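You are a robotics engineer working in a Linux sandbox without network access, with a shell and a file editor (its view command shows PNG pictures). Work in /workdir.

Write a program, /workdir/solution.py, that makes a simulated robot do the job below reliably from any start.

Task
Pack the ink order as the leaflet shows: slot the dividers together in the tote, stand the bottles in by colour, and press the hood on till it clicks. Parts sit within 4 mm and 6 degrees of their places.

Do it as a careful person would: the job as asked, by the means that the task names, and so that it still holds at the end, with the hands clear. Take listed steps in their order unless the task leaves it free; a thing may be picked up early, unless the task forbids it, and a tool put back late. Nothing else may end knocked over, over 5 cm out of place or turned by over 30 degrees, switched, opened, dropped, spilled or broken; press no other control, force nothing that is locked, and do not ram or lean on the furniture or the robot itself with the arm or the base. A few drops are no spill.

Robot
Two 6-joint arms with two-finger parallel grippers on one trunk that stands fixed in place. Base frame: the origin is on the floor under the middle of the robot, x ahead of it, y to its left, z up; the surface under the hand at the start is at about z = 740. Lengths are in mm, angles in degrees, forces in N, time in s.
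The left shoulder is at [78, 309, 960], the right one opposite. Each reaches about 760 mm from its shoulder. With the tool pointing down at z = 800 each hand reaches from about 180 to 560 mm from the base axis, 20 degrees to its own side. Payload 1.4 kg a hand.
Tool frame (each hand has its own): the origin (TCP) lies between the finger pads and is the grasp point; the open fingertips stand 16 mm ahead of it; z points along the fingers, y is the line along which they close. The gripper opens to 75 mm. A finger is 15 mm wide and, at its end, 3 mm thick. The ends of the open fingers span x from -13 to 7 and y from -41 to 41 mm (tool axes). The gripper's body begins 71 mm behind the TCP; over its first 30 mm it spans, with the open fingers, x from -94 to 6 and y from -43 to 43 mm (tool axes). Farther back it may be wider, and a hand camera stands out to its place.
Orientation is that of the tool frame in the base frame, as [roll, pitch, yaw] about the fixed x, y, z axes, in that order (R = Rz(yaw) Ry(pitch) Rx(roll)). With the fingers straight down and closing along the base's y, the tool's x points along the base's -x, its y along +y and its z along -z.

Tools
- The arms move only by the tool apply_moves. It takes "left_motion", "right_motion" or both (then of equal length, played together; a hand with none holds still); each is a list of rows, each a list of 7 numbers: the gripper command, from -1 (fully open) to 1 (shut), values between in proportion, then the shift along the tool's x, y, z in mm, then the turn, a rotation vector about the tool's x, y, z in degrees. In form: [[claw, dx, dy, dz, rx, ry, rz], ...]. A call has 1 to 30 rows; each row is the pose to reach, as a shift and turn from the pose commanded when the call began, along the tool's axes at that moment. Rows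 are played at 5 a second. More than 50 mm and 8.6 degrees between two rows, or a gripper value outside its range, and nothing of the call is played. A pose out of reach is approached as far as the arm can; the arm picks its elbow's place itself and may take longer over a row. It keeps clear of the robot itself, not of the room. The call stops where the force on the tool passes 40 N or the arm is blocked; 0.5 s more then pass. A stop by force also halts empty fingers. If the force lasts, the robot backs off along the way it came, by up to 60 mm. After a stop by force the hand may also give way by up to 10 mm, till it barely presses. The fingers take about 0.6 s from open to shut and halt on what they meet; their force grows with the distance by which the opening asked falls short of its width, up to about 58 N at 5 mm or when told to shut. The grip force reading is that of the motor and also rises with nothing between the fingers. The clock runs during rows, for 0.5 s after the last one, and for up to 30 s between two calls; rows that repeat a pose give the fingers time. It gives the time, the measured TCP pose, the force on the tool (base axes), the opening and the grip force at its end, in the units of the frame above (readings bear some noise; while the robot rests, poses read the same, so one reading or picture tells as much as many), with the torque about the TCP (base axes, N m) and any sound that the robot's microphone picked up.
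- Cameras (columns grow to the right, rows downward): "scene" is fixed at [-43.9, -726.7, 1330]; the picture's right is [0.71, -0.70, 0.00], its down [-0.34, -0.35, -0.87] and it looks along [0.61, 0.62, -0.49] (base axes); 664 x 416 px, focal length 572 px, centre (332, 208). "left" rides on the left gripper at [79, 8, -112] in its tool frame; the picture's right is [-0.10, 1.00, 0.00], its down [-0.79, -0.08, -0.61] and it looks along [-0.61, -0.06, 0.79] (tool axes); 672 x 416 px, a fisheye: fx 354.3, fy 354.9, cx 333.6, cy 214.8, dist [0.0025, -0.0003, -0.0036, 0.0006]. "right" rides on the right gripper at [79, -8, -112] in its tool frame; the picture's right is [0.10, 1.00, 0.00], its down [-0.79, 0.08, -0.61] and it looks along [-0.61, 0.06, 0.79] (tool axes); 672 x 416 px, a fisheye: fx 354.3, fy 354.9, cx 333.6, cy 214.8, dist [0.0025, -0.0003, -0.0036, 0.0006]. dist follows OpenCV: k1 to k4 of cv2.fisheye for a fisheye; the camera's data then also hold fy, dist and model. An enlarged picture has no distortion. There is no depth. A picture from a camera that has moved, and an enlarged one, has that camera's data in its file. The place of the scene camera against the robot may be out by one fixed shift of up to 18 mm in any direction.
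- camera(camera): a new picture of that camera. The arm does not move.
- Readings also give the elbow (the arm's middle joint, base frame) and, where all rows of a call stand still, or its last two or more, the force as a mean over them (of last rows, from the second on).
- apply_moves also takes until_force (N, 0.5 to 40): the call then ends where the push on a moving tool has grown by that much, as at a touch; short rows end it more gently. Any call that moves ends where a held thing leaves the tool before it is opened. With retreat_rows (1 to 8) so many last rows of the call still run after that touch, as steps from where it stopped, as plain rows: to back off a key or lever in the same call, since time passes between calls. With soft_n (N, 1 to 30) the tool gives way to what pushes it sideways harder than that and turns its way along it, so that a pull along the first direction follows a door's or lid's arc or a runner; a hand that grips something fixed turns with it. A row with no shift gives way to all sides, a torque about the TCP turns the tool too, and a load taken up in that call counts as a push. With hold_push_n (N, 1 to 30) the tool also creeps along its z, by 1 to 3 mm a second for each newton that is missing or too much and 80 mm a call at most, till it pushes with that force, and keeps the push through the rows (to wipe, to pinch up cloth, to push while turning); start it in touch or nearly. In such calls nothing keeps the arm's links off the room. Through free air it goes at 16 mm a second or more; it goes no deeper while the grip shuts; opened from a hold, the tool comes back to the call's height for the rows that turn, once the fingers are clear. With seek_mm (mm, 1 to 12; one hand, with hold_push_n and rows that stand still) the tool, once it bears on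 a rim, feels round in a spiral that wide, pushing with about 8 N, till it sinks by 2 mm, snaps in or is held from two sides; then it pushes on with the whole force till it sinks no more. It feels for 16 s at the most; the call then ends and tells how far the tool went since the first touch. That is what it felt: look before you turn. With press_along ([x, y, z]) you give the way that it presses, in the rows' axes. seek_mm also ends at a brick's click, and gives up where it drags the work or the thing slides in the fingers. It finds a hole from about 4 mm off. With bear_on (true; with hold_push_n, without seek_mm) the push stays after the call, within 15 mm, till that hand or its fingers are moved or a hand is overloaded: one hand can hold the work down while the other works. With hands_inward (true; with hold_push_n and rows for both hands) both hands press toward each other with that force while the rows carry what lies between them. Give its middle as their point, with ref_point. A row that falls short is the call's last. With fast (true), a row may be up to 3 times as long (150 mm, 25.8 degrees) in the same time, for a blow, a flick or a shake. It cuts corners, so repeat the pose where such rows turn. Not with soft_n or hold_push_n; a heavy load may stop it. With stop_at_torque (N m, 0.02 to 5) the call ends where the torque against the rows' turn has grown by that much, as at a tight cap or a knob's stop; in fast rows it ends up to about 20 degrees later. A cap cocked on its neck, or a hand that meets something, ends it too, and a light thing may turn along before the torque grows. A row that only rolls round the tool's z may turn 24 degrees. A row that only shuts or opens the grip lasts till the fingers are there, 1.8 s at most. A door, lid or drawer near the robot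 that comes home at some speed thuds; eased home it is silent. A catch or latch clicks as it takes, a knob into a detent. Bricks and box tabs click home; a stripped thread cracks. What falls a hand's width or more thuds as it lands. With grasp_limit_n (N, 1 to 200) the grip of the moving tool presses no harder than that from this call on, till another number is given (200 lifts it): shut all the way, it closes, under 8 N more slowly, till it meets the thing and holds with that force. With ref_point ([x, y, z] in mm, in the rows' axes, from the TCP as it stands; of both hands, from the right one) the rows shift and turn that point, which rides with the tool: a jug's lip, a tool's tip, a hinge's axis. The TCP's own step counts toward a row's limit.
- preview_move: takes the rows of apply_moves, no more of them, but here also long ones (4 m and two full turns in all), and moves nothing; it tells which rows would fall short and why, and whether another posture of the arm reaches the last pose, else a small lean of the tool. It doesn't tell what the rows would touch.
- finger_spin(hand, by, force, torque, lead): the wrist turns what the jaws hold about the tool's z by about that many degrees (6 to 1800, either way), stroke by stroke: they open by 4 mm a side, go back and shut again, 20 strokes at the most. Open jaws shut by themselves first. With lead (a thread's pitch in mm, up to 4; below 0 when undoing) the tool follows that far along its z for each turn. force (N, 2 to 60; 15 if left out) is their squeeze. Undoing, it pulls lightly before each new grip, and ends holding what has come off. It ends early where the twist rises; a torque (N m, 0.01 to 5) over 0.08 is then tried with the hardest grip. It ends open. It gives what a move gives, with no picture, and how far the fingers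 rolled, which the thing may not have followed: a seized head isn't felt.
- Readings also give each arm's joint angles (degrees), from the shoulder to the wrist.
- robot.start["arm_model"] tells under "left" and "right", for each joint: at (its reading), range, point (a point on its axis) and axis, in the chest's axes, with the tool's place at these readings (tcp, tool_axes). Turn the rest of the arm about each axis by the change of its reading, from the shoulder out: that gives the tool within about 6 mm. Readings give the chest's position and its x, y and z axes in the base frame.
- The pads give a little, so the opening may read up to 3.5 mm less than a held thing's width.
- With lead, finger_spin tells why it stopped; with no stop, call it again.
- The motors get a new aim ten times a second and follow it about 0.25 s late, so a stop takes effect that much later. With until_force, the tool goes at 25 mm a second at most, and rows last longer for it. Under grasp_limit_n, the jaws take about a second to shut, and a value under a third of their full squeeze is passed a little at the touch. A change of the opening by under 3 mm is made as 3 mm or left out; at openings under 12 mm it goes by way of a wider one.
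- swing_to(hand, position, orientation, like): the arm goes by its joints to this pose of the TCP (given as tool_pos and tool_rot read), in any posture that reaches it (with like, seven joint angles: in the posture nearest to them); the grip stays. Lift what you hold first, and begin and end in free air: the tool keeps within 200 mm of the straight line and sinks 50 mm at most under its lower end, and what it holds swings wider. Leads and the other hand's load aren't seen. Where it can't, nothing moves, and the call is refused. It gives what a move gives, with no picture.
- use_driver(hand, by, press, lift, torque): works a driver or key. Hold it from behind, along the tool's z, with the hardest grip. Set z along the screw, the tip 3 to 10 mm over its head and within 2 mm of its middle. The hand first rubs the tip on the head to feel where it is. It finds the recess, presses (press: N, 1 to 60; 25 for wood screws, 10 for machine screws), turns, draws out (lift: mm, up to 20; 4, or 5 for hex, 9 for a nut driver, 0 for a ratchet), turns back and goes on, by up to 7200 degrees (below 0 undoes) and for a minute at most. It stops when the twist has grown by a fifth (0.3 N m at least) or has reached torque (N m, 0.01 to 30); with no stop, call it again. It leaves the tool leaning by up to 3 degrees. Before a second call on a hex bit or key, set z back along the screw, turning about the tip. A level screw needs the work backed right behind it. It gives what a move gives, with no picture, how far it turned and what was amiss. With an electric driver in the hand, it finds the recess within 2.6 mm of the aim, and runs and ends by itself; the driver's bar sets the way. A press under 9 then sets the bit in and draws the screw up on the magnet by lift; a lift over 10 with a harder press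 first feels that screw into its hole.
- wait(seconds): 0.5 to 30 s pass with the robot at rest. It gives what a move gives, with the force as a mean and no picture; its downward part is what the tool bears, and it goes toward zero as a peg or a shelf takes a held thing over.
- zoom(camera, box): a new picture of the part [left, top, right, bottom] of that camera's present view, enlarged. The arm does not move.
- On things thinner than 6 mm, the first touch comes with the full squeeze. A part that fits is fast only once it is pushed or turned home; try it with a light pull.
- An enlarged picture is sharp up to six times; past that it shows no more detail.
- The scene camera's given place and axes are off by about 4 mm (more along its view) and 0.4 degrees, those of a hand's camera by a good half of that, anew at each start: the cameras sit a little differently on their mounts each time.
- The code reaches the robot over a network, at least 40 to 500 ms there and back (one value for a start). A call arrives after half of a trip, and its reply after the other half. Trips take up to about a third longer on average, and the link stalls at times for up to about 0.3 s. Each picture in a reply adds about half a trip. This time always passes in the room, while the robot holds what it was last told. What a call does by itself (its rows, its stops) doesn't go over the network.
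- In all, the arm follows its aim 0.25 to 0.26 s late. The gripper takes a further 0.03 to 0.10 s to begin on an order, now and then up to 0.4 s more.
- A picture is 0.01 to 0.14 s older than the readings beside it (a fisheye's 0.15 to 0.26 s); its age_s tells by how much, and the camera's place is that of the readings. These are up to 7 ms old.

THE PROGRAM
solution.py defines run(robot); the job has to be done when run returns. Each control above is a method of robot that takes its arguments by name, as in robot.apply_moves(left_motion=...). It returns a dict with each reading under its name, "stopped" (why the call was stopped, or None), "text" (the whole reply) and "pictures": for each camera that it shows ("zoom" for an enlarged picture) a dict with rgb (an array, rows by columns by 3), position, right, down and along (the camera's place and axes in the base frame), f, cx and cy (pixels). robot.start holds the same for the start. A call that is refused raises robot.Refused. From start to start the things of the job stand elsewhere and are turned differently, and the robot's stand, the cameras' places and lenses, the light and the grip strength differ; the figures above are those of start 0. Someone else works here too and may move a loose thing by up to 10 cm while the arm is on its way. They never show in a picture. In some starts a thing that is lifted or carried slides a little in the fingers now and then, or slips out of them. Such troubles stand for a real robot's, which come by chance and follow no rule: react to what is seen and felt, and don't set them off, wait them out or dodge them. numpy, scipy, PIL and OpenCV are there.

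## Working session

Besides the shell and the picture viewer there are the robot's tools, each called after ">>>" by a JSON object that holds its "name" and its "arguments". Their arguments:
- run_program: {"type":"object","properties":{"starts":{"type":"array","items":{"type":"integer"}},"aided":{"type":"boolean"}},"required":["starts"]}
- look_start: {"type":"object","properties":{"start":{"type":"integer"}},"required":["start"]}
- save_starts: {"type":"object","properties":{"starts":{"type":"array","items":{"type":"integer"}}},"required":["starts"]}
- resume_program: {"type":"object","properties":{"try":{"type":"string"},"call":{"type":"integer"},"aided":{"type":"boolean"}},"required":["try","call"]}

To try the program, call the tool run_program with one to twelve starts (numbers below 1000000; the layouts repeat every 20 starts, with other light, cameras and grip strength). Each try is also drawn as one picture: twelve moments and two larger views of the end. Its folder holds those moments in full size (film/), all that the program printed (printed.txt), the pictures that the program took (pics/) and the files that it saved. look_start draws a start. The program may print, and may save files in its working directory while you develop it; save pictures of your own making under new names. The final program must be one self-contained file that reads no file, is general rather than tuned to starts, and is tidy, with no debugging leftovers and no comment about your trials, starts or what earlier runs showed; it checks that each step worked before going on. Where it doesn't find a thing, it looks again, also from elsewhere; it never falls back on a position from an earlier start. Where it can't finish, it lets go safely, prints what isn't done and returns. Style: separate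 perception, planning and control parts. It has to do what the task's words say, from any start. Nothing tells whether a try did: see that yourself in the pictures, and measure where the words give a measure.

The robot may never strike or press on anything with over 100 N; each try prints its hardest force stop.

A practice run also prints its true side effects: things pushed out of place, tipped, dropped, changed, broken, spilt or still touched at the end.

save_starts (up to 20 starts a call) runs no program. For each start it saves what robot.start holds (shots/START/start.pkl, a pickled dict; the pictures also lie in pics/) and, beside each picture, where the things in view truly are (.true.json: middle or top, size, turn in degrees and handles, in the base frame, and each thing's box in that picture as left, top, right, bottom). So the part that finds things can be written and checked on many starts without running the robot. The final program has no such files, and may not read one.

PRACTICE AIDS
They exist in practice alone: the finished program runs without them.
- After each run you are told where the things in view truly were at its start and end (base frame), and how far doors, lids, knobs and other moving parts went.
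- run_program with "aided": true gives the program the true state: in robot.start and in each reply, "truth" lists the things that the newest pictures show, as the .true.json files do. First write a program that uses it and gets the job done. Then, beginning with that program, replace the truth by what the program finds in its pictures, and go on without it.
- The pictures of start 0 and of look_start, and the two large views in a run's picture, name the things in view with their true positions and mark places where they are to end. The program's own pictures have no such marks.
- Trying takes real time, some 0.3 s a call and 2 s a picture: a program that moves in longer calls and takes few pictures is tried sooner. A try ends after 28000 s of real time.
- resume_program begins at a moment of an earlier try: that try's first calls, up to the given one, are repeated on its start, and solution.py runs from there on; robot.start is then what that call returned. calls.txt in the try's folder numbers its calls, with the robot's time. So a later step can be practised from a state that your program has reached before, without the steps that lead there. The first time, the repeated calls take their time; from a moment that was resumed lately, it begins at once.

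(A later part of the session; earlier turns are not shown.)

```bash
cd /workdir && cat src/40* src/50*
```

```text
# =============================================================================
# Perception, part 2: where the hands and the things truly are.
# =============================================================================

class Failure(Exception):
    """A step that could not be done."""


class Calibration:
    """A Kalman filter over the errors of both arms' readings, with the tote as its landmark.

    An arm has an offset in each joint and one of the tool; the tote has x, y and yaw.
    """

    def __init__(self, linkages):
        self.linkages = linkages
        self.slices = {"left": slice(0, 12), "right": slice(12, 24)}
        self.state = np.r_[np.zeros(24), 540.0, -30.0, 0.0]
        self.doubt = np.diag(np.r_[np.tile([1, 3, 4, 4, 2, 3.5, 3, 3, 3, 0.5, 0.5, 0.5], 2), 45, 60, 6] ** 2)
        self.last = {side: linkage.at for side, linkage in linkages.items()}
        for side, y in (("left", 150), ("right", -150)):
            joints = linkages[side].solve(pose([480, y, 850], tool_rotation(0, 20)))[0]
            slopes = slopes_of(lambda change: self.tool(side, joints, change)[:3, 3], 27)
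            self._update(slopes, np.zeros(3), np.eye(3) * 6.0 ** 2)

    def tool(self, side, joints, change=0):
        errors = (self.state + change)[self.slices[side]]
        return nudge(self.linkages[side].forward(joints + errors[:6])[0], errors[6:])

    def tote(self, change=0):
        x, y, yaw = (self.state + change)[24:]
        return upright([x, y, TABLE], yaw)

    def joints(self, side, tools):
        """The readings at which the tool truly has these poses, and the room left to the limits."""
        linkage, errors = self.linkages[side], self.state[self.slices[side]]
        joints, slack = linkage.solve(np.asarray(tools) @ inverse(nudge(np.eye(4), errors[6:])))
        return joints - errors[:6], np.minimum(slack, linkage.room(joints - errors[:6]))

    def drift(self, side, joints):
        """The errors change a little with the posture, and the joints have some play."""
        moved = np.abs(joints - self.last[side])
        play = np.minimum(moved, [0.2, 0.1, 0.1, 0.1, 0.1, 0.1]) + 0.012 * moved + 0.02
        shift = 0.3 + 0.02 * np.linalg.norm(moved)
        index = np.arange(27)[self.slices[side]]
        self.doubt[index, index] += np.r_[play, [shift] * 3, [shift / 6] * 3] ** 2
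        self.last[side] = joints

    def expect(self, side, joints, mount, frame=None):
        """A thing's pose in the camera's frame, and its slopes by the state; the tote by default."""
        def seen(change=0):
            where = self.tote(change) if frame is None else frame
            return inverse(self.tool(side, joints, change) @ mount) @ where

        self.drift(side, joints)
        expected = seen()
        return expected, slopes_of(lambda change: offset(expected, seen(change)), 27)

    def learn(self, side, joints, mount, fit):
        """Take in a fit of the tote."""
        noise = fit.doubt + np.diag([0.15, 0.15, 0.15, 0.05, 0.05, 0.05]) ** 2
        before, doubt = self.state.copy(), self.doubt.copy()
        for _ in range(3):
            self.doubt = doubt.copy()
            expected, slopes = self.expect(side, joints, mount)
            surprise = offset(expected, fit.frame) + slopes @ (self.state - before)
            self.state = before.copy()
            self._update(slopes, surprise, noise)

    def _update(self, slopes, surprise, noise):
        gain = self.doubt @ slopes.T @ np.linalg.inv(slopes @ self.doubt @ slopes.T + noise)
        self.state = self.state + gain @ surprise
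        self.doubt = self.doubt - gain @ slopes @ self.doubt
        self.doubt = (self.doubt + self.doubt.T) / 2


@dataclass(eq=False)
class Thing:
    name: str
    body: Body                  # its shape in pictures
    hull: Body                  # its shape as an obstacle
    place: np.ndarray           # its pose in its holder's frame
    holder: object = None       # a hand, the tote, or None for the table
    colour: int = OTHER

    @property
    def frame(self):
        return self.place if self.holder is None else self.holder.frame @ self.place

    def move_to(self, frame, holder=None):
        self.holder = holder
        self.place = frame if holder is None else inverse(holder.frame) @ frame


class Tote:
    name, body, hull, holder, colour = "tote", TOTE, TOTE_HULL, None, OTHER

    def __init__(self, calibration):
        self.calibration = calibration

    @property
    def frame(self):
        return self.calibration.tote()


class Scene:
    """What is known of the things, and how pictures bring it up to date."""

    def __init__(self, calibration, hands):
        self.calibration, self.hands = calibration, hands
        self.tote = Tote(calibration)
        self.things = [self.tote]
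        self.rack = self.hood = None
        self.dividers = []

    def add(self, thing):
        self.things.append(thing)
        return thing

    def loose_bottles(self, colours=BOTTLES):
        return [thing for thing in self.things if thing.colour in colours and thing.holder is None]

    def hiding(self, hand, *apart):
        """The bodies that may hide something from a hand's camera, in the camera's frame."""
        to_camera = inverse(hand.camera)
        placed = [(hand_body(other.opening, 3 if other is hand else 4), to_camera @ other.frame)
                  for other in self.hands.values()]
        return placed + [(HANDLE if thing is self.hood else thing.body, to_camera @ thing.frame)
                         for thing in self.things if thing not in apart]

    @staticmethod
    def with_parts(thing, parts):
        return joined([(thing.body, np.eye(4))] + [(p.body, p.place) for p in parts]) if parts else thing.body

    def spread(self, hand, frame, own):
        """The doubt about a thing's pose in a hand's picture: its own, and that about the hand."""
        slopes = self.calibration.expect(hand.side, hand.joints, hand.mount, frame)[1]
        return np.diag(np.square(own)) + slopes @ self.calibration.doubt @ slopes.T

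    @staticmethod
    def fix_on_fingers(hand, view):
        """Correct the camera's place on a hand by where its picture shows the open fingers."""
        stated, body = inverse(hand.stated_mount), fingertips_body()
        fits = [fit_body(view, body, stated, [2, 2, 1.2, 0.1, 0.1, 0.1], reach=4.0, spacing=2.0,
                         start=nudge(stated, [x, y, 0, 0, 0, 0]))
                for x, y in itertools.product((-2.5, 0, 2.5), (-3, 0, 3))]
        hand.mount = inverse(max(fits, key=lambda fit: fit.support).frame)

    def fix_on_tote(self, hand, view):
        """Correct a hand's readings by where its picture shows the tote."""
        state = (hand.side, hand.joints, hand.mount)
        expected, slopes = self.calibration.expect(*state)
        spread = slopes @ self.calibration.doubt @ slopes.T + np.diag([2, 2, 2, 0.6, 0.6, 0.6]) ** 2
        parts = self.dividers if all(divider.holder is self.tote for divider in self.dividers) else []
        others, body = self.hiding(hand, self.tote, *parts), self.with_parts(self.tote, parts)
        fit = find_body(view, Body(body.solids + NEST.solids), expected, spread, others, 0.45)
        fit = fit_body(view, body, expected, spread, others + [(NEST, fit.frame)], 3.0, fit.frame)
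        if fit.support < 0.36 or fit.points < 50:
            return False
        self.calibration.learn(*state, fit)
        return True

    def measure(self, hand, view, thing, own, least=0.4, guesses=None, tries=4, body=None):
        """Update a thing's pose from a hand's picture; own is the doubt about each guess at it."""
        parts = [part for part in self.things if part.holder is thing]
        body = body or self.with_parts(thing, parts)
        others, marker = self.hiding(hand, thing, *parts), HANDLE if thing is self.hood else None
        fit = max((find_body(view, body, inverse(hand.camera) @ guess, self.spread(hand, guess, own), others,
                             tries=tries, marker=marker) for guess in guesses or [thing.frame]),
                  key=lambda found: found.support * min(found.points, 60))
        if fit.support < least or fit.points < 20:
            return False
        thing.move_to(hand.camera @ fit.frame, thing.holder)
        return True

    def find_rack(self, hand, view):
        """The rack with its five dividers, to the left of the tote."""
        rack = Thing("rack", FULL_RACK, RACK_HULL, self.tote.frame @ pose([-10, 250, 0]))
        if not self.measure(hand, view, rack, [35, 20, 1, 0.3, 0.3, 7], 0.48):
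            return False
        self.rack = self.add(Thing("rack", RACK, RACK_HULL, rack.frame))
        for length, place in zip(RACK_LENGTHS, RACK_PLACES):
            name = "long divider" if length == LONG else "short divider"
            self.dividers.append(self.add(Thing(name, DIVIDERS[length], DIVIDERS[length], place, self.rack)))
        return True

    def find_hood(self, hand, view):
        """The hood on the table, by its yellow handle."""
        count, _, stats, middles = cv2.connectedComponentsWithStats(
            (likeness(view.rgb, YELLOW) > 0.5).astype(np.uint8))
        if self.hood is None:
            self.hood = self.add(Thing("hood", HOOD, HOOD, pose([0, 2000, TABLE])))
        for blob in sorted(range(1, count), key=lambda index: -stats[index, cv2.CC_STAT_AREA])[:3]:
            spot = on_level(hand.camera, view.rays(middles[blob]), TABLE + HANDLE_CENTRE[2])
            if stats[blob, cv2.CC_STAT_AREA] < 150 or not 200 < spot[0] < 850:
                continue
            for yaw in (yaw_of(self.hood.frame), -35, 35):
                if self.measure(hand, view, self.hood, [6, 6, 1, 0.3, 0.3, 15], 0.42,
                                [upright([*spot[:2], TABLE], yaw)]):
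                    return True
        return False

    def find_bottles(self, hand, view):
        """Bring the bottles on the table up to date: add the new ones and forget those that are gone."""
        unseen = self.loose_bottles()
        taken = [(thing.hull, thing.frame) for thing in self.things if thing not in unseen]
        for colour, spot in bottle_spots(view, hand.camera):
            if (any(body.clearance(apply(inverse(frame), [spot + 10 * UP]))[0] < 18 for body, frame in taken)
                    or self.in_view(hand, view, spot + BOTTLE_TOP, *unseen)[1].mean() < 0.5):
                continue
            known = [old for old in unseen if np.linalg.norm(spot - old.frame[:3, 3]) < 35]
            bottle = next((old for old in known if old.colour == colour), None) or Thing(
                f"{COLOUR_NAMES[colour]} bottle", BOTTLES[colour], BOTTLE_HULL, pose(spot), colour=colour)
            if self.measure(hand, view, bottle, [6, 6, 1, 0.3, 0.3, 0.1], 0.42, [pose(spot)], tries=0):
                taken.append((bottle.hull, bottle.frame))
                unseen = [old for old in unseen if old not in known]
                self.things = [thing for thing in self.things if thing not in known] + [bottle]
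        for bottle in unseen:
            if self.colour_share(hand, view, bottle) < 0.35:
                self.things.remove(bottle)

    def in_view(self, hand, view, points, *apart):
        """The points' pixels, and which of the points the picture shows."""
        seen = apply(inverse(hand.camera), points)
        pixels = view.project(seen)
        free = trace(self.hiding(hand, *apart), unit(seen))[0] > np.linalg.norm(seen, axis=1)
        return pixels, free & view.contains(pixels, 5) & (seen[:, 2] > 0)

    def colour_share(self, hand, view, bottle):
        """How much of a bottle's top has its colour in a picture; not a number if that is hidden."""
        pixels, shown = self.in_view(hand, view, apply(bottle.frame, BOTTLE_TOP), bottle)
        return view.likeness_at(pixels[None, shown], bottle.colour, 1.5).mean() if shown.mean() > 0.45 else np.nan


def bottle_spots(view, camera):
    """The places on the table where the colours are those of a bottle, as (colour, place), best first."""
    grid = np.stack(np.meshgrid(np.arange(200, 800, 4), np.arange(-680, 300, 4), TABLE), -1)[:, :, 0]
    facing = np.arctan2(camera[1, 3] - grid[..., 1], camera[0, 3] - grid[..., 0])

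    def ring(radius, height, angles):
        return [grid + np.stack([radius * np.cos(a), radius * np.sin(a), height + 0 * a], -1)
                for a in facing + np.radians(angles)[:, None, None]]

    coloured = [grid + point for point in BOTTLE_TOP] + ring(BOTTLE_RADIUS, 55, [-45, 0, 45])
    plain = ring(BOTTLE_RADIUS, 44, [-45, 0, 45]) + ring(CAP_RADIUS + 4, BOTTLE_HEIGHT, [130, 180, 230])
    coloured, plain = ([view.project(apply(inverse(camera), p)) for p in part] for part in (coloured, plain))
    found = []
    for colour in BOTTLES:
        inside, beside = (np.mean([view.likeness_at(pixels, colour, 1.0) for pixels in part], 0)
                          for part in (coloured, plain))
        score = cv2.GaussianBlur(inside - 0.45 * beside, (0, 0), 0.7)
        peaks = (inside > 0.6) & (score == cv2.dilate(score, np.ones((7, 7))))
        found += [(merit, colour, spot) for merit, spot in zip(score[peaks], grid[peaks])]
    return [(colour, spot) for _, colour, spot in sorted(found, key=lambda item: -item[0])[:60]]


def on_level(camera, rays, height):
    """Where rays from a camera meet a level plane."""
    rays = rays @ camera[:3, :3].T
    return camera[:3, 3] + rays * (height - camera[2, 3]) / np.minimum(rays[..., 2:], -1e-3)


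# =============================================================================
# Planning: grasps, clearances and paths.
# =============================================================================

AMPLE = 30.0            # a clearance beyond which more makes no difference
FINGER_CREDIT = 9.0     # the fingers may come this much closer to things than the rest of the hand
RELAY_COST = 45.0       # of setting a bottle down on its way
DIVIDER_OPENING, BOTTLE_OPENING, HOOD_OPENING = 18.0, 44.0, 36.0


def obstacles(scene, *apart):
    """What a hand must keep clear of, as (body, pose) pairs."""
    placed = [(thing.hull, thing.frame) for thing in scene.things if thing not in apart]
    return placed + [(LEAFLET_HULL, scene.tote.frame)]


def clearance(frames, points, placed):
    """For each pose, the least distance of the points that ride on it from the table and the bodies."""
    frames = np.asarray(frames)
    cloud = (points @ frames[:, :3, :3].transpose(0, 2, 1) + frames[:, None, :3, 3]).reshape(-1, 3)
    least = np.minimum(cloud[:, 2] - TABLE, AMPLE)
    for body, frame in placed:
        local = apply(inverse(frame), cloud)
        near = np.all((local > body.corners.min(0) - AMPLE) & (local < body.corners.max(0) + AMPLE), 1)
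        if near.any():
            least[near] = np.minimum(least[near], body.clearance(local[near]))
    return least.reshape(len(frames), -1).min(1)


def hand_clearance(tools, opening, placed):
    fingers, rest = hand_probes(opening)
    return np.minimum(clearance(tools, fingers, placed) + FINGER_CREDIT, clearance(tools, rest, placed))


def within_reach(hand, tool, pivot, most=40):
    """The joints for a pose, tipped toward the robot about a pivot if it is out of reach, and that tip."""
    outward = unit((tool[:3, 3] - hand.linkage.points[0]) * [1, 1, 0])
    tips = np.arange(0, most + 0.1, 0.5)
    joints, room = hand.joints_for([turned_about(tool, pivot, tip * np.cross(outward, UP)) for tip in tips])
    first = np.flatnonzero(room >= 1)
    return (joints[first[0]], tips[first[0]]) if len(first) else (None, np.inf)


def straight_path(hand, *goals, pivot=(0, 0, 0), step=10.0):
    """Joints along straight lines of the tool; pivot is in the tool frame."""
    tools = []
    for start, goal in zip((hand.frame, *goals), goals):
        change = offset(start, goal)
        count = int(max(np.linalg.norm(change[:3]), 3 * np.linalg.norm(change[3:])) / step) + 1
        tools += [nudge(start, change * share) for share in np.arange(1, count + 1) / count]
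    path = [within_reach(hand, tool, apply(tool, pivot))[0] for tool in tools]
    if any(joints is None for joints in path):
        raise Failure(f"the {hand.side} hand cannot reach there")


def free_path(scene, hand, goal_joints):
    """Joints from here to the goal, over an arch as high as it takes to clear the things."""
    start, load = hand.joints, hand.load
    placed = obstacles(scene, load) + [(hand_body(other.opening, 10), other.frame)
                                       for other in scene.hands.values() if other is not hand]
    change = offset(hand.frame, hand.tool_at(goal_joints))
    count = int(max(np.linalg.norm(change[:3]) / 18, np.linalg.norm(change[3:]) / 3.5,
                    np.abs(goal_joints - start).max() / 4)) + 3
    share = np.linspace(0, 1, count + 1)
    progress = (1 - np.cos(np.pi * share)) / 2
    best = (-np.inf, None)
    for arch in (0, 2, 4, 7, 10, 14):
        path = start + np.outer(progress, goal_joints - start)
        path[:, 1] -= arch * np.minimum(1, 1.3 * np.sin(np.pi * share))
        tools = np.array([hand.tool_at(joints) for joints in path])
        gaps = hand_clearance(tools, hand.opening, placed)
        if load is not None:
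            gaps = np.minimum(gaps, clearance(tools @ load.place, surface_points(load.hull), placed))
        wanted = np.minimum(22, np.minimum(gaps[0] - 2 + 90 * progress, gaps[-1] - 2 + 90 * (1 - progress)))
        shortfall = np.min(gaps - wanted)
        if shortfall >= 0:
            return path[1:]
        if shortfall > best[0]:
            best = (shortfall, path[1:])
    if best[0] < -16:
        raise Failure(f"the {hand.side} hand has no free way")
    return best[1]


def surface_points(body):
    return np.vstack([body.corners, Body.outline(body, None, 15.0)[0]])


@dataclass
class End:
    """Where a thing is taken from or put: the poses that will do, each with its cost."""
    thing: object
    options: list
    top: float              # the hand must also reach the thing with its foot at this height


@dataclass
class Transfer:
    """One hand's way of taking a thing from where it is to a goal."""
    hand: object
    thing: object
    source: np.ndarray      # the thing's pose, among those that look the same
    grip: np.ndarray        # the tool's pose in the thing's frame
    goal: np.ndarray
    cost: float


def alike(frame, yaws, cost=0.0):
    return [(nudge(frame, [0, 0, 0, 0, 0, yaw]), cost) for yaw in yaws]


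def rate_end(scene, hand, end, grips, opening):
    """For each grip the cost of the best option, by the room to move and to things, and that option."""
    frames, costs = (np.array(column) for column in zip(*end.options))
    tools = frames[:, None] @ np.array([grip for grip, _ in grips])
    raised = tools.copy()
    raised[..., 2, 3] += end.top - frames[:, None, 2, 3]
    joints, room = hand.joints_for(tools)
    room = np.minimum(room, hand.joints_for(raised)[1])
    gaps = np.zeros_like(room)
    if (room >= 1).any():
        gaps[room >= 1] = hand_clearance(tools[room >= 1], opening, obstacles(scene, end.thing))
    costs = (costs[:, None] + np.where(gaps < 5, np.inf, 0.35 * np.maximum(24 - gaps, 0) ** 2)
             + 0.15 * np.maximum(22 - room, 0) ** 2 + 0.04 * np.abs(joints[..., 5]) + 0.1 * np.abs(joints[..., 4] - 90))
    return costs.min(0), frames[costs.argmin(0)]


def plan_transfers(scene, hands, sources, goals, grips, opening):
    """For each source and each goal the cheapest transfer; hands and grips come with their costs."""
    table = [[Transfer(None, source.thing, None, None, None, np.inf) for _ in goals] for source in sources]
    for hand, hand_cost in hands:
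        rated = [[rate_end(scene, hand, end, grips, opening) for end in ends] for ends in (sources, goals)]
        for (i, (taking, taken)), (j, (putting, put)) in itertools.product(*map(enumerate, rated)):
            costs = hand_cost + taking + putting + [cost for _, cost in grips]
            k = costs.argmin()
            if costs[k] < table[i][j].cost:
                table[i][j] = Transfer(hand, sources[i].thing, taken[k], grips[k][0], put[k], costs[k])
    return table


def cheapest(transfers):
    return min(transfers, key=lambda transfer: transfer.cost)


def plan_divider(scene, dividers, seat, length):
    """A divider is gripped on its top edge between the slots, by fingers that lean along it.

    Far away it may be let go once it is in its guides, and go in leaning toward the robot.
    """
    spots = {LONG: {-85: 12, -70: 9, -25: 0, -12: 3, 0: 8, 12: 3, 25: 0}, SHORT: {-60: 11, -50: 9, -3: 0}}[length]
    grips = [(pose([x, 0, DIVIDER_HEIGHT - 10], tool_rotation(0, lean)), cost + 0.5 * abs(lean - 20))
             for x, cost in spots.items() for lean in np.arange(5, 71, 2.5)]
    endings = [(0, 0, 0), (18, 0, 20), (34, 0, 30)]
    if length == LONG:
        endings += [(42, 0, 36)] + [(45, s * roll, 36 + 5 * roll) for roll in (4, 8, 10, 12) for s in (-1, 1)]
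    options = [(frame @ pose([0, 0, height], turn([roll, 0, 0])), cost) for height, roll, cost in endings
               for frame, _ in alike(scene.tote.frame @ seat, (0, 180))]
    goal = End(None, options, TABLE + (TOTE_RIM if length == LONG else DIVIDER_TOP) + 5)
    sources = [End(divider, alike(divider.frame, (0, 180)), TABLE + 25) for divider in dividers]
    hands = [(scene.hands["left"], 0), (scene.hands["right"], 25)]
    return cheapest(row[0] for row in plan_transfers(scene, hands, sources, [goal], grips, DIVIDER_OPENING))


def bottle_end(bottle, position, top):
    return End(bottle, alike(pose(position), np.arange(-90, 91, 10)), TABLE + top)


def plan_bottle(scene, bottles, cells):
    """The next move: a bottle to the cell that is hardest to reach, or first to a better place on the table."""
    grips = [(pose([0, 0, BOTTLE_HEIGHT - 9], tool_rotation(0, lean)), 0.025 * (lean - 20) ** 2)
             for lean in np.arange(10, 61, 2.5)]
    hands = [(scene.hands["right"], 0), (scene.hands["left"], 8)]
    sources = [bottle_end(bottle, bottle.frame[:3, 3], 20) for bottle in bottles]
    goals = [bottle_end(None, apply(scene.tote.frame, cell), DIVIDER_TOP + 10) for cell in cells]
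    table = plan_transfers(scene, hands, sources, goals, grips, BOTTLE_OPENING)
    cell = max(range(len(cells)), key=lambda j: cheapest(row[j] for row in table).cost)
    direct = cheapest(row[cell] for row in table)
    if direct.cost < RELAY_COST + 40:
        return direct, cells[cell]
    spots = [bottle_end(None, spot, 20) for spot in free_spots(scene, BOTTLE_RADIUS + 28)]
    onward = [row[0].cost for row in plan_transfers(scene, hands, spots, [goals[cell]], grips, BOTTLE_OPENING)]
    relays = [(transfer.cost + cost + RELAY_COST, transfer) for row in
              plan_transfers(scene, hands, sources, spots, grips, BOTTLE_OPENING) for transfer, cost in zip(row, onward)]
    cost, relay = min(relays, key=lambda pair: pair[0], default=(np.inf, None))
    return (relay, None) if cost < direct.cost else (direct, cells[cell])


def free_spots(scene, radius):
    """Places on the table with nothing near them."""
    spots = np.array([(x, y, TABLE) for x in range(360, 561, 50) for y in range(-420, 141, 56)], float)
    gaps = np.min([body.clearance(apply(inverse(frame), spots + 10 * UP)) for body, frame in obstacles(scene)], 0)
    return spots[gaps > radius]


@dataclass
class Gate:
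    """A level that a point of a thing has to pass on its way in; poses are in the tote's frame."""
    key: list               # that point, in the thing's frame
    goal: np.ndarray        # the thing's pose as it passes
    tolerances: list = ()   # of its shift and turn about the point; the third is for the hovering height
    way: list = ()          # or else the poses by which it feels its way through


def divider_gates(seat, length, roll):
    """A divider goes in with its front raised and a little ahead, is drawn back to the wall, and is levelled."""
    end = length / 2

    def tipped(along, ahead, level, tip):
        lifted = seat @ pose([ahead + along, 0, level - TOTE_FLOOR], turn([roll, 0, 0]) @ turn([0, -tip, 0]))
        return lifted @ pose([-along, 0, 0])

    if length == LONG:
        first = Gate([-end, 0, 0], tipped(-end, 3, TOTE_RIM, 4), [2, 1.5, 3, 2, 1.3, 0.9])
        stations = [(-4, 3, 3.2), (-3, -7, 0.5) if abs(roll) > 5 else (-3, -12, 1)]
    else:
        first = Gate([0, 0, 0], tipped(0, 4.5, DIVIDER_TOP, 5.5), [2.5, 1.5, 3, 1.5, 2, 1.5])
        stations = [(4, 4, 5), (-4, 2, 4.5), (-3, -14, 2)]
    way = [tipped(end, ahead, TOTE_RIM + level, tip) for ahead, level, tip in stations]
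    return [first, Gate([end, 0, 0], tipped(end, 0, TOTE_RIM, 0), way=way)]


def bottle_gates(seat):
    return [Gate([0, 0, 0], shifted(seat, DIVIDER_HEIGHT * UP), [1.1, 1.1, 3, 1.6, 1.6, 30])]


def hood_gates(seat, corner):
    """The hood goes on with one corner lowered and a little outside, is drawn against the tote, and is levelled."""
    outward = np.array([*corner, 0])
    key = outward * [TOTE_OUTSIDE[1], TOTE_OUTSIDE[0], 0]

    def tipped(outside, level, share):
        shift = outside * outward + (level + TOTE_RIM - TOTE_FLANGE) * UP
        return seat @ pose(key + shift, turn(share * np.cross(UP, outward * [4.7, 6.7, 0]))) @ pose(-key)

    stations = [(4.5, -7, 1), (-4.5, -7.5, 1), (-4, -9, 0.35), (-2, -13, 0)]
    return [Gate(key, tipped(4.5, 0, 1), [2.5, 2.5, 3, 1.5, 1.5, 1.2]),
            Gate(-key, tipped(0, 0, 0), way=[tipped(*station) for station in stations])]


def plan_press(scene, point):
    """A hand, and its pose with the shut fingertips on a point."""
    grips = [(pose(rotation=tool_rotation(0, lean)) @ pose(-FINGERTIP), abs(lean - 10.0))
             for lean in np.arange(5, 51, 2.5)]
    end = End(None, alike(pose(point + 10 * UP), np.arange(-60, 61, 5)), point[2] + 25)
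    hands = [(hand, 0) for hand in scene.hands.values()]
    best = plan_transfers(scene, hands, [end], [end], grips, 0)[0][0]
    if best.hand is None:
        raise Failure("no hand can press there")
    return best.hand, shifted(best.goal @ best.grip, -10 * UP)


def plan_hood(scene):
    """The hood is gripped across its handle, by fingers that lean along it."""
    grips = [(pose([x, 0, HOOD_SIZE[2] + 18], tool_rotation(0, lean)), 0.4 * abs(x) + 0.5 * abs(lean - 15))
             for x in (0, -10, -18) for lean in np.arange(5, 76, 2.5)]
    source = End(scene.hood, alike(scene.hood.frame, (0, 180)), TABLE + 30)
    goal = End(None, alike(scene.tote.frame @ HOOD_SEAT, (0, 180)), TABLE + TOTE_FLOOR + BOTTLE_HEIGHT + 14)
    hands = [(scene.hands["left"], 0), (scene.hands["right"], 8)]
    return plan_transfers(scene, hands, [source], [goal], grips, HOOD_OPENING)[0][0]
```

```bash
cd /workdir && cat src/60*
```

```text
# =============================================================================
# Control: one hand, on joints that are soft, stick and have play.
# =============================================================================

JOINT_SCATTER = np.array([0.12, 0.3, 0.5, 0.2, 0.12, 0.15])     # of the places where the joints stop
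STIFFNESS = np.radians([80, 80, 80, 12, 12, 12]) * 1000         # in N mm a degree
SWIVEL_PLAY = 0.3
SHOULDER = np.eye(6)[1]
WIDE_VIEW = [70, 0, 600, 60]


class Trail:
    """Learns how far each joint stops from its aim: a sag, and a dead band against its motion."""

    def __init__(self):
        self.state = np.c_[np.zeros(6), [0.25, 0.85, 0.45, 0.5, 0.42, 0.45]]
        self.doubt = np.array([np.diag([0.1, 0.1]) ** 2] * 6)

    def lead(self, directions):
        return self.state[:, 0] + directions * self.state[:, 1]

    def unsettle(self, by):
        self.doubt[:, 0, 0] += np.square(by)

    def learn(self, lag, directions):
        self.unsettle(0.04)
        for joint in np.flatnonzero(directions):
            slope, doubt = np.array([1, directions[joint]]), self.doubt[joint]
            gain = doubt @ slope / (slope @ doubt @ slope + JOINT_SCATTER[joint] ** 2)
            self.state[joint] += gain * np.clip(lag[joint] - slope @ self.state[joint], -1, 1)
            doubt -= np.outer(gain, slope @ doubt)


class Hand:
    def __init__(self, robot, side, calibration):
        self.robot, self.side, self.calibration = robot, side, calibration
        self.linkage = calibration.linkages[side]
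        self._take(robot.start)
        self.aim, self.aim_known = self.read, True
        self.mount = self.stated_mount = inverse(self.read) @ View(robot.start["pictures"][side]).camera
        self.trail = Trail()
        self.play = 0.0                 # where the first joint stands in its play
        self.stuck = np.zeros(6)        # the ways that joints failed to go at the last step
        self.claw, self.load, self.partner = -1.0, None, None

    @property
    def frame(self):
        return self.tool_at(self.joints)

    @property
    def camera(self):
        return self.frame @ self.mount

    def tool_at(self, joints):
        return self.calibration.tool(self.side, joints)

    def joints_for(self, tools):
        return self.calibration.joints(self.side, tools)

    def _take(self, reply):
        angles = Rotation.from_euler("xyz", reply[f"{self.side}_tool_rot"], degrees=True)
        self._set(pose(reply[f"{self.side}_tool_pos"], angles.as_matrix()))
        self.opening = float(reply[f"{self.side}_grip_width"])
        self.force = np.array(reply[f"{self.side}_wrist_force"], float)
        self.reply = reply

    def _set(self, read):
        self.read, self.joints = read, self.linkage.solve(read)[0]

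    def look(self, points=None):
        """A picture of the whole view below the fingers, or an enlarged one of some points."""
        box = WIDE_VIEW if points is None else self._box(points)
        view = View(self.robot.zoom(camera=self.side, box=box)["pictures"]["zoom"])
        self._set(view.camera @ inverse(self.stated_mount))
        return view

    def _box(self, points):
        lens = View(self.robot.start["pictures"][self.side])
        seen = apply(inverse(self.camera), points)
        flat = seen[:, :2] / np.maximum(seen[:, 2:], 1)
        middle, half = (flat.min(0) + flat.max(0)) / 2, np.ptp(flat, axis=0).max() / 2 + 0.03
        left, right = lens.project([[middle[0] + s * half, middle[1], 1] for s in (-1, 1)])
        row = (left[1] + right[1]) / 2
        if half > 0.9 or row < 10 or left[0] < 0 or right[0] > lens.size[0]:
            return WIDE_VIEW
        return [int(left[0]), int(row) - 10, int(right[0]), int(row) + 10]

    def _play(self, aims):
        """Send the joints' aims, a row each.  Tells why the call stopped, if it did."""
        poses = [self.linkage.forward(aim)[0] for aim in aims]
        before, rows = self.joints, []
        for target in poses:
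            start = rows[-1] if rows else self.aim
            change = offset(start, target)
            count = int(max(np.linalg.norm(change[:3]) / 45, np.linalg.norm(change[3:]) / 8)) + 1
            rows += [nudge(start, change * (k + 1) / count) for k in range(count)]
        stopped = None
        while rows and not stopped:
            batch, rows = rows[:30], rows[30:]
            motion = [[self.claw, *map(float, offset(self.aim, row))] for row in batch]
            reply = self.robot.apply_moves(**{f"{self.side}_motion": motion})
            for hand in (self, self.partner):
                hand._take(reply)
            stopped = self.reply["stopped"]
            if stopped or "out of reach" in self.reply["text"]:
                self.aim, self.aim_known = self.read, False
            else:
                self.aim = batch[-1]
        swivel, self.stuck = self.joints[0] - before[0], np.zeros(6)
        self.play = np.clip(self.play + swivel, -SWIVEL_PLAY / 2, SWIVEL_PLAY / 2)
        return stopped

    def _learn(self, directions):
        if self.aim_known:
            self.trail.learn(self.linkage.solve(self.aim)[0] - self.joints, directions)

    def follow(self, path, touching=False):
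        """Go through these joint angles, with each aim led by the joint's dead band."""
        aims, last, directions = [], self.joints, np.zeros(6)
        for joints in path:
            directions = np.clip(directions + (joints - last) / 0.15, -1, 1)
            aims.append(joints + self.trail.lead(directions))
            last = joints
        stopped = self._play(aims + aims[-1:])
        if not touching:
            self._learn(np.trunc(directions))
        return stopped

    def step(self, change, touching=False):
        """Turn some joints a little, and leave the others stuck where they are."""
        before, directions = self.joints, np.sign(change)
        lead, lag = self.trail.lead(directions), self.linkage.solve(self.aim)[0] - before
        start = before + np.where(self.stuck * directions > 0, directions * np.maximum(directions * lead, directions * lag), lead)
        start[0] += (directions[0] * SWIVEL_PLAY / 2 - self.play) * abs(directions[0])
        count = int(np.abs(change).max() / 0.8) + 1
        self._play([start + change * min(k, count) / count for k in range(1, count + 2)])
        moved = directions * (self.joints - before)
        self.stuck = directions * (moved < 0.4 * np.abs(change))
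        if not touching:
            self._learn(directions * (moved > 0.2))

    def creep(self, miss, touching=False):
        """Make miss(joints), a vector of errors in units of their tolerances, smaller.

        Every joint that moves adds some error, so only those move that are worth it.
        Tells whether any did.
        """
        now, slopes = miss(self.joints), slopes_of(lambda change: miss(self.joints + change), 6)
        scatter = np.sum(slopes ** 2, 0) * JOINT_SCATTER ** 2
        best = (np.inf, np.zeros(6))
        for chosen in itertools.product((0, 1), repeat=6):
            used = slopes * chosen
            change = -np.linalg.solve(used.T @ used + 0.01 * np.eye(6), used.T @ now)
            cost = np.sum((used @ change + now) ** 2) + scatter @ chosen + 0.01 * change @ change
            if cost < best[0] and self.linkage.room(self.joints + change) > -3:
                best = (cost, change)
        if best[1].any():
            self.step(best[1], touching)
        return best[1].any()

    def push(self, joints, force):
        """Bear down with the fingertips in a posture, by aiming each joint beyond it as far as that takes."""
        torques = -force * slopes_of(lambda change: apply(self.tool_at(joints + change), FINGERTIP), 6)[2]
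        bend = np.degrees(torques) / STIFFNESS
        start, end = self.linkage.solve(self.aim)[0], joints + bend + self.trail.lead(np.clip(bend, -1, 1))
        count = int(np.abs(end - start).max() / 0.8) + 1
        return self._play([start + (end - start) * min(k, count) / count for k in range(1, count + 4)])

    def lowered(self, joints, rider, height):
        """The joints after the shoulder alone has brought a frame that rides on the tool to a height."""
        here, there = ((self.tool_at(joints + angle * SHOULDER) @ rider)[2, 3] for angle in (0, 1))
        return joints + SHOULDER * (height - here) / (there - here)

    def set_opening(self, opening):
        self.claw = 1 - 2 * opening / FULL_OPENING
        self._play([self.linkage.solve(self.aim)[0]] * 2)

    def reset_aim(self):
        """After a stop the commanded pose is not known; in free air, command one outright."""
        if not self.aim_known:
            self.aim, self.aim_known = self.read, True
            angles = Rotation.from_matrix(self.read[:3, :3]).as_euler("xyz", degrees=True)
            try:
                self._take(self.robot.swing_to(
                    hand=self.side, position=self.read[:3, 3].tolist(), orientation=angles.tolist(),
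                    like=list(map(float, self.reply[f"{self.side}_joint angles"]))))
            except self.robot.Refused:
                self.aim_known = False
```

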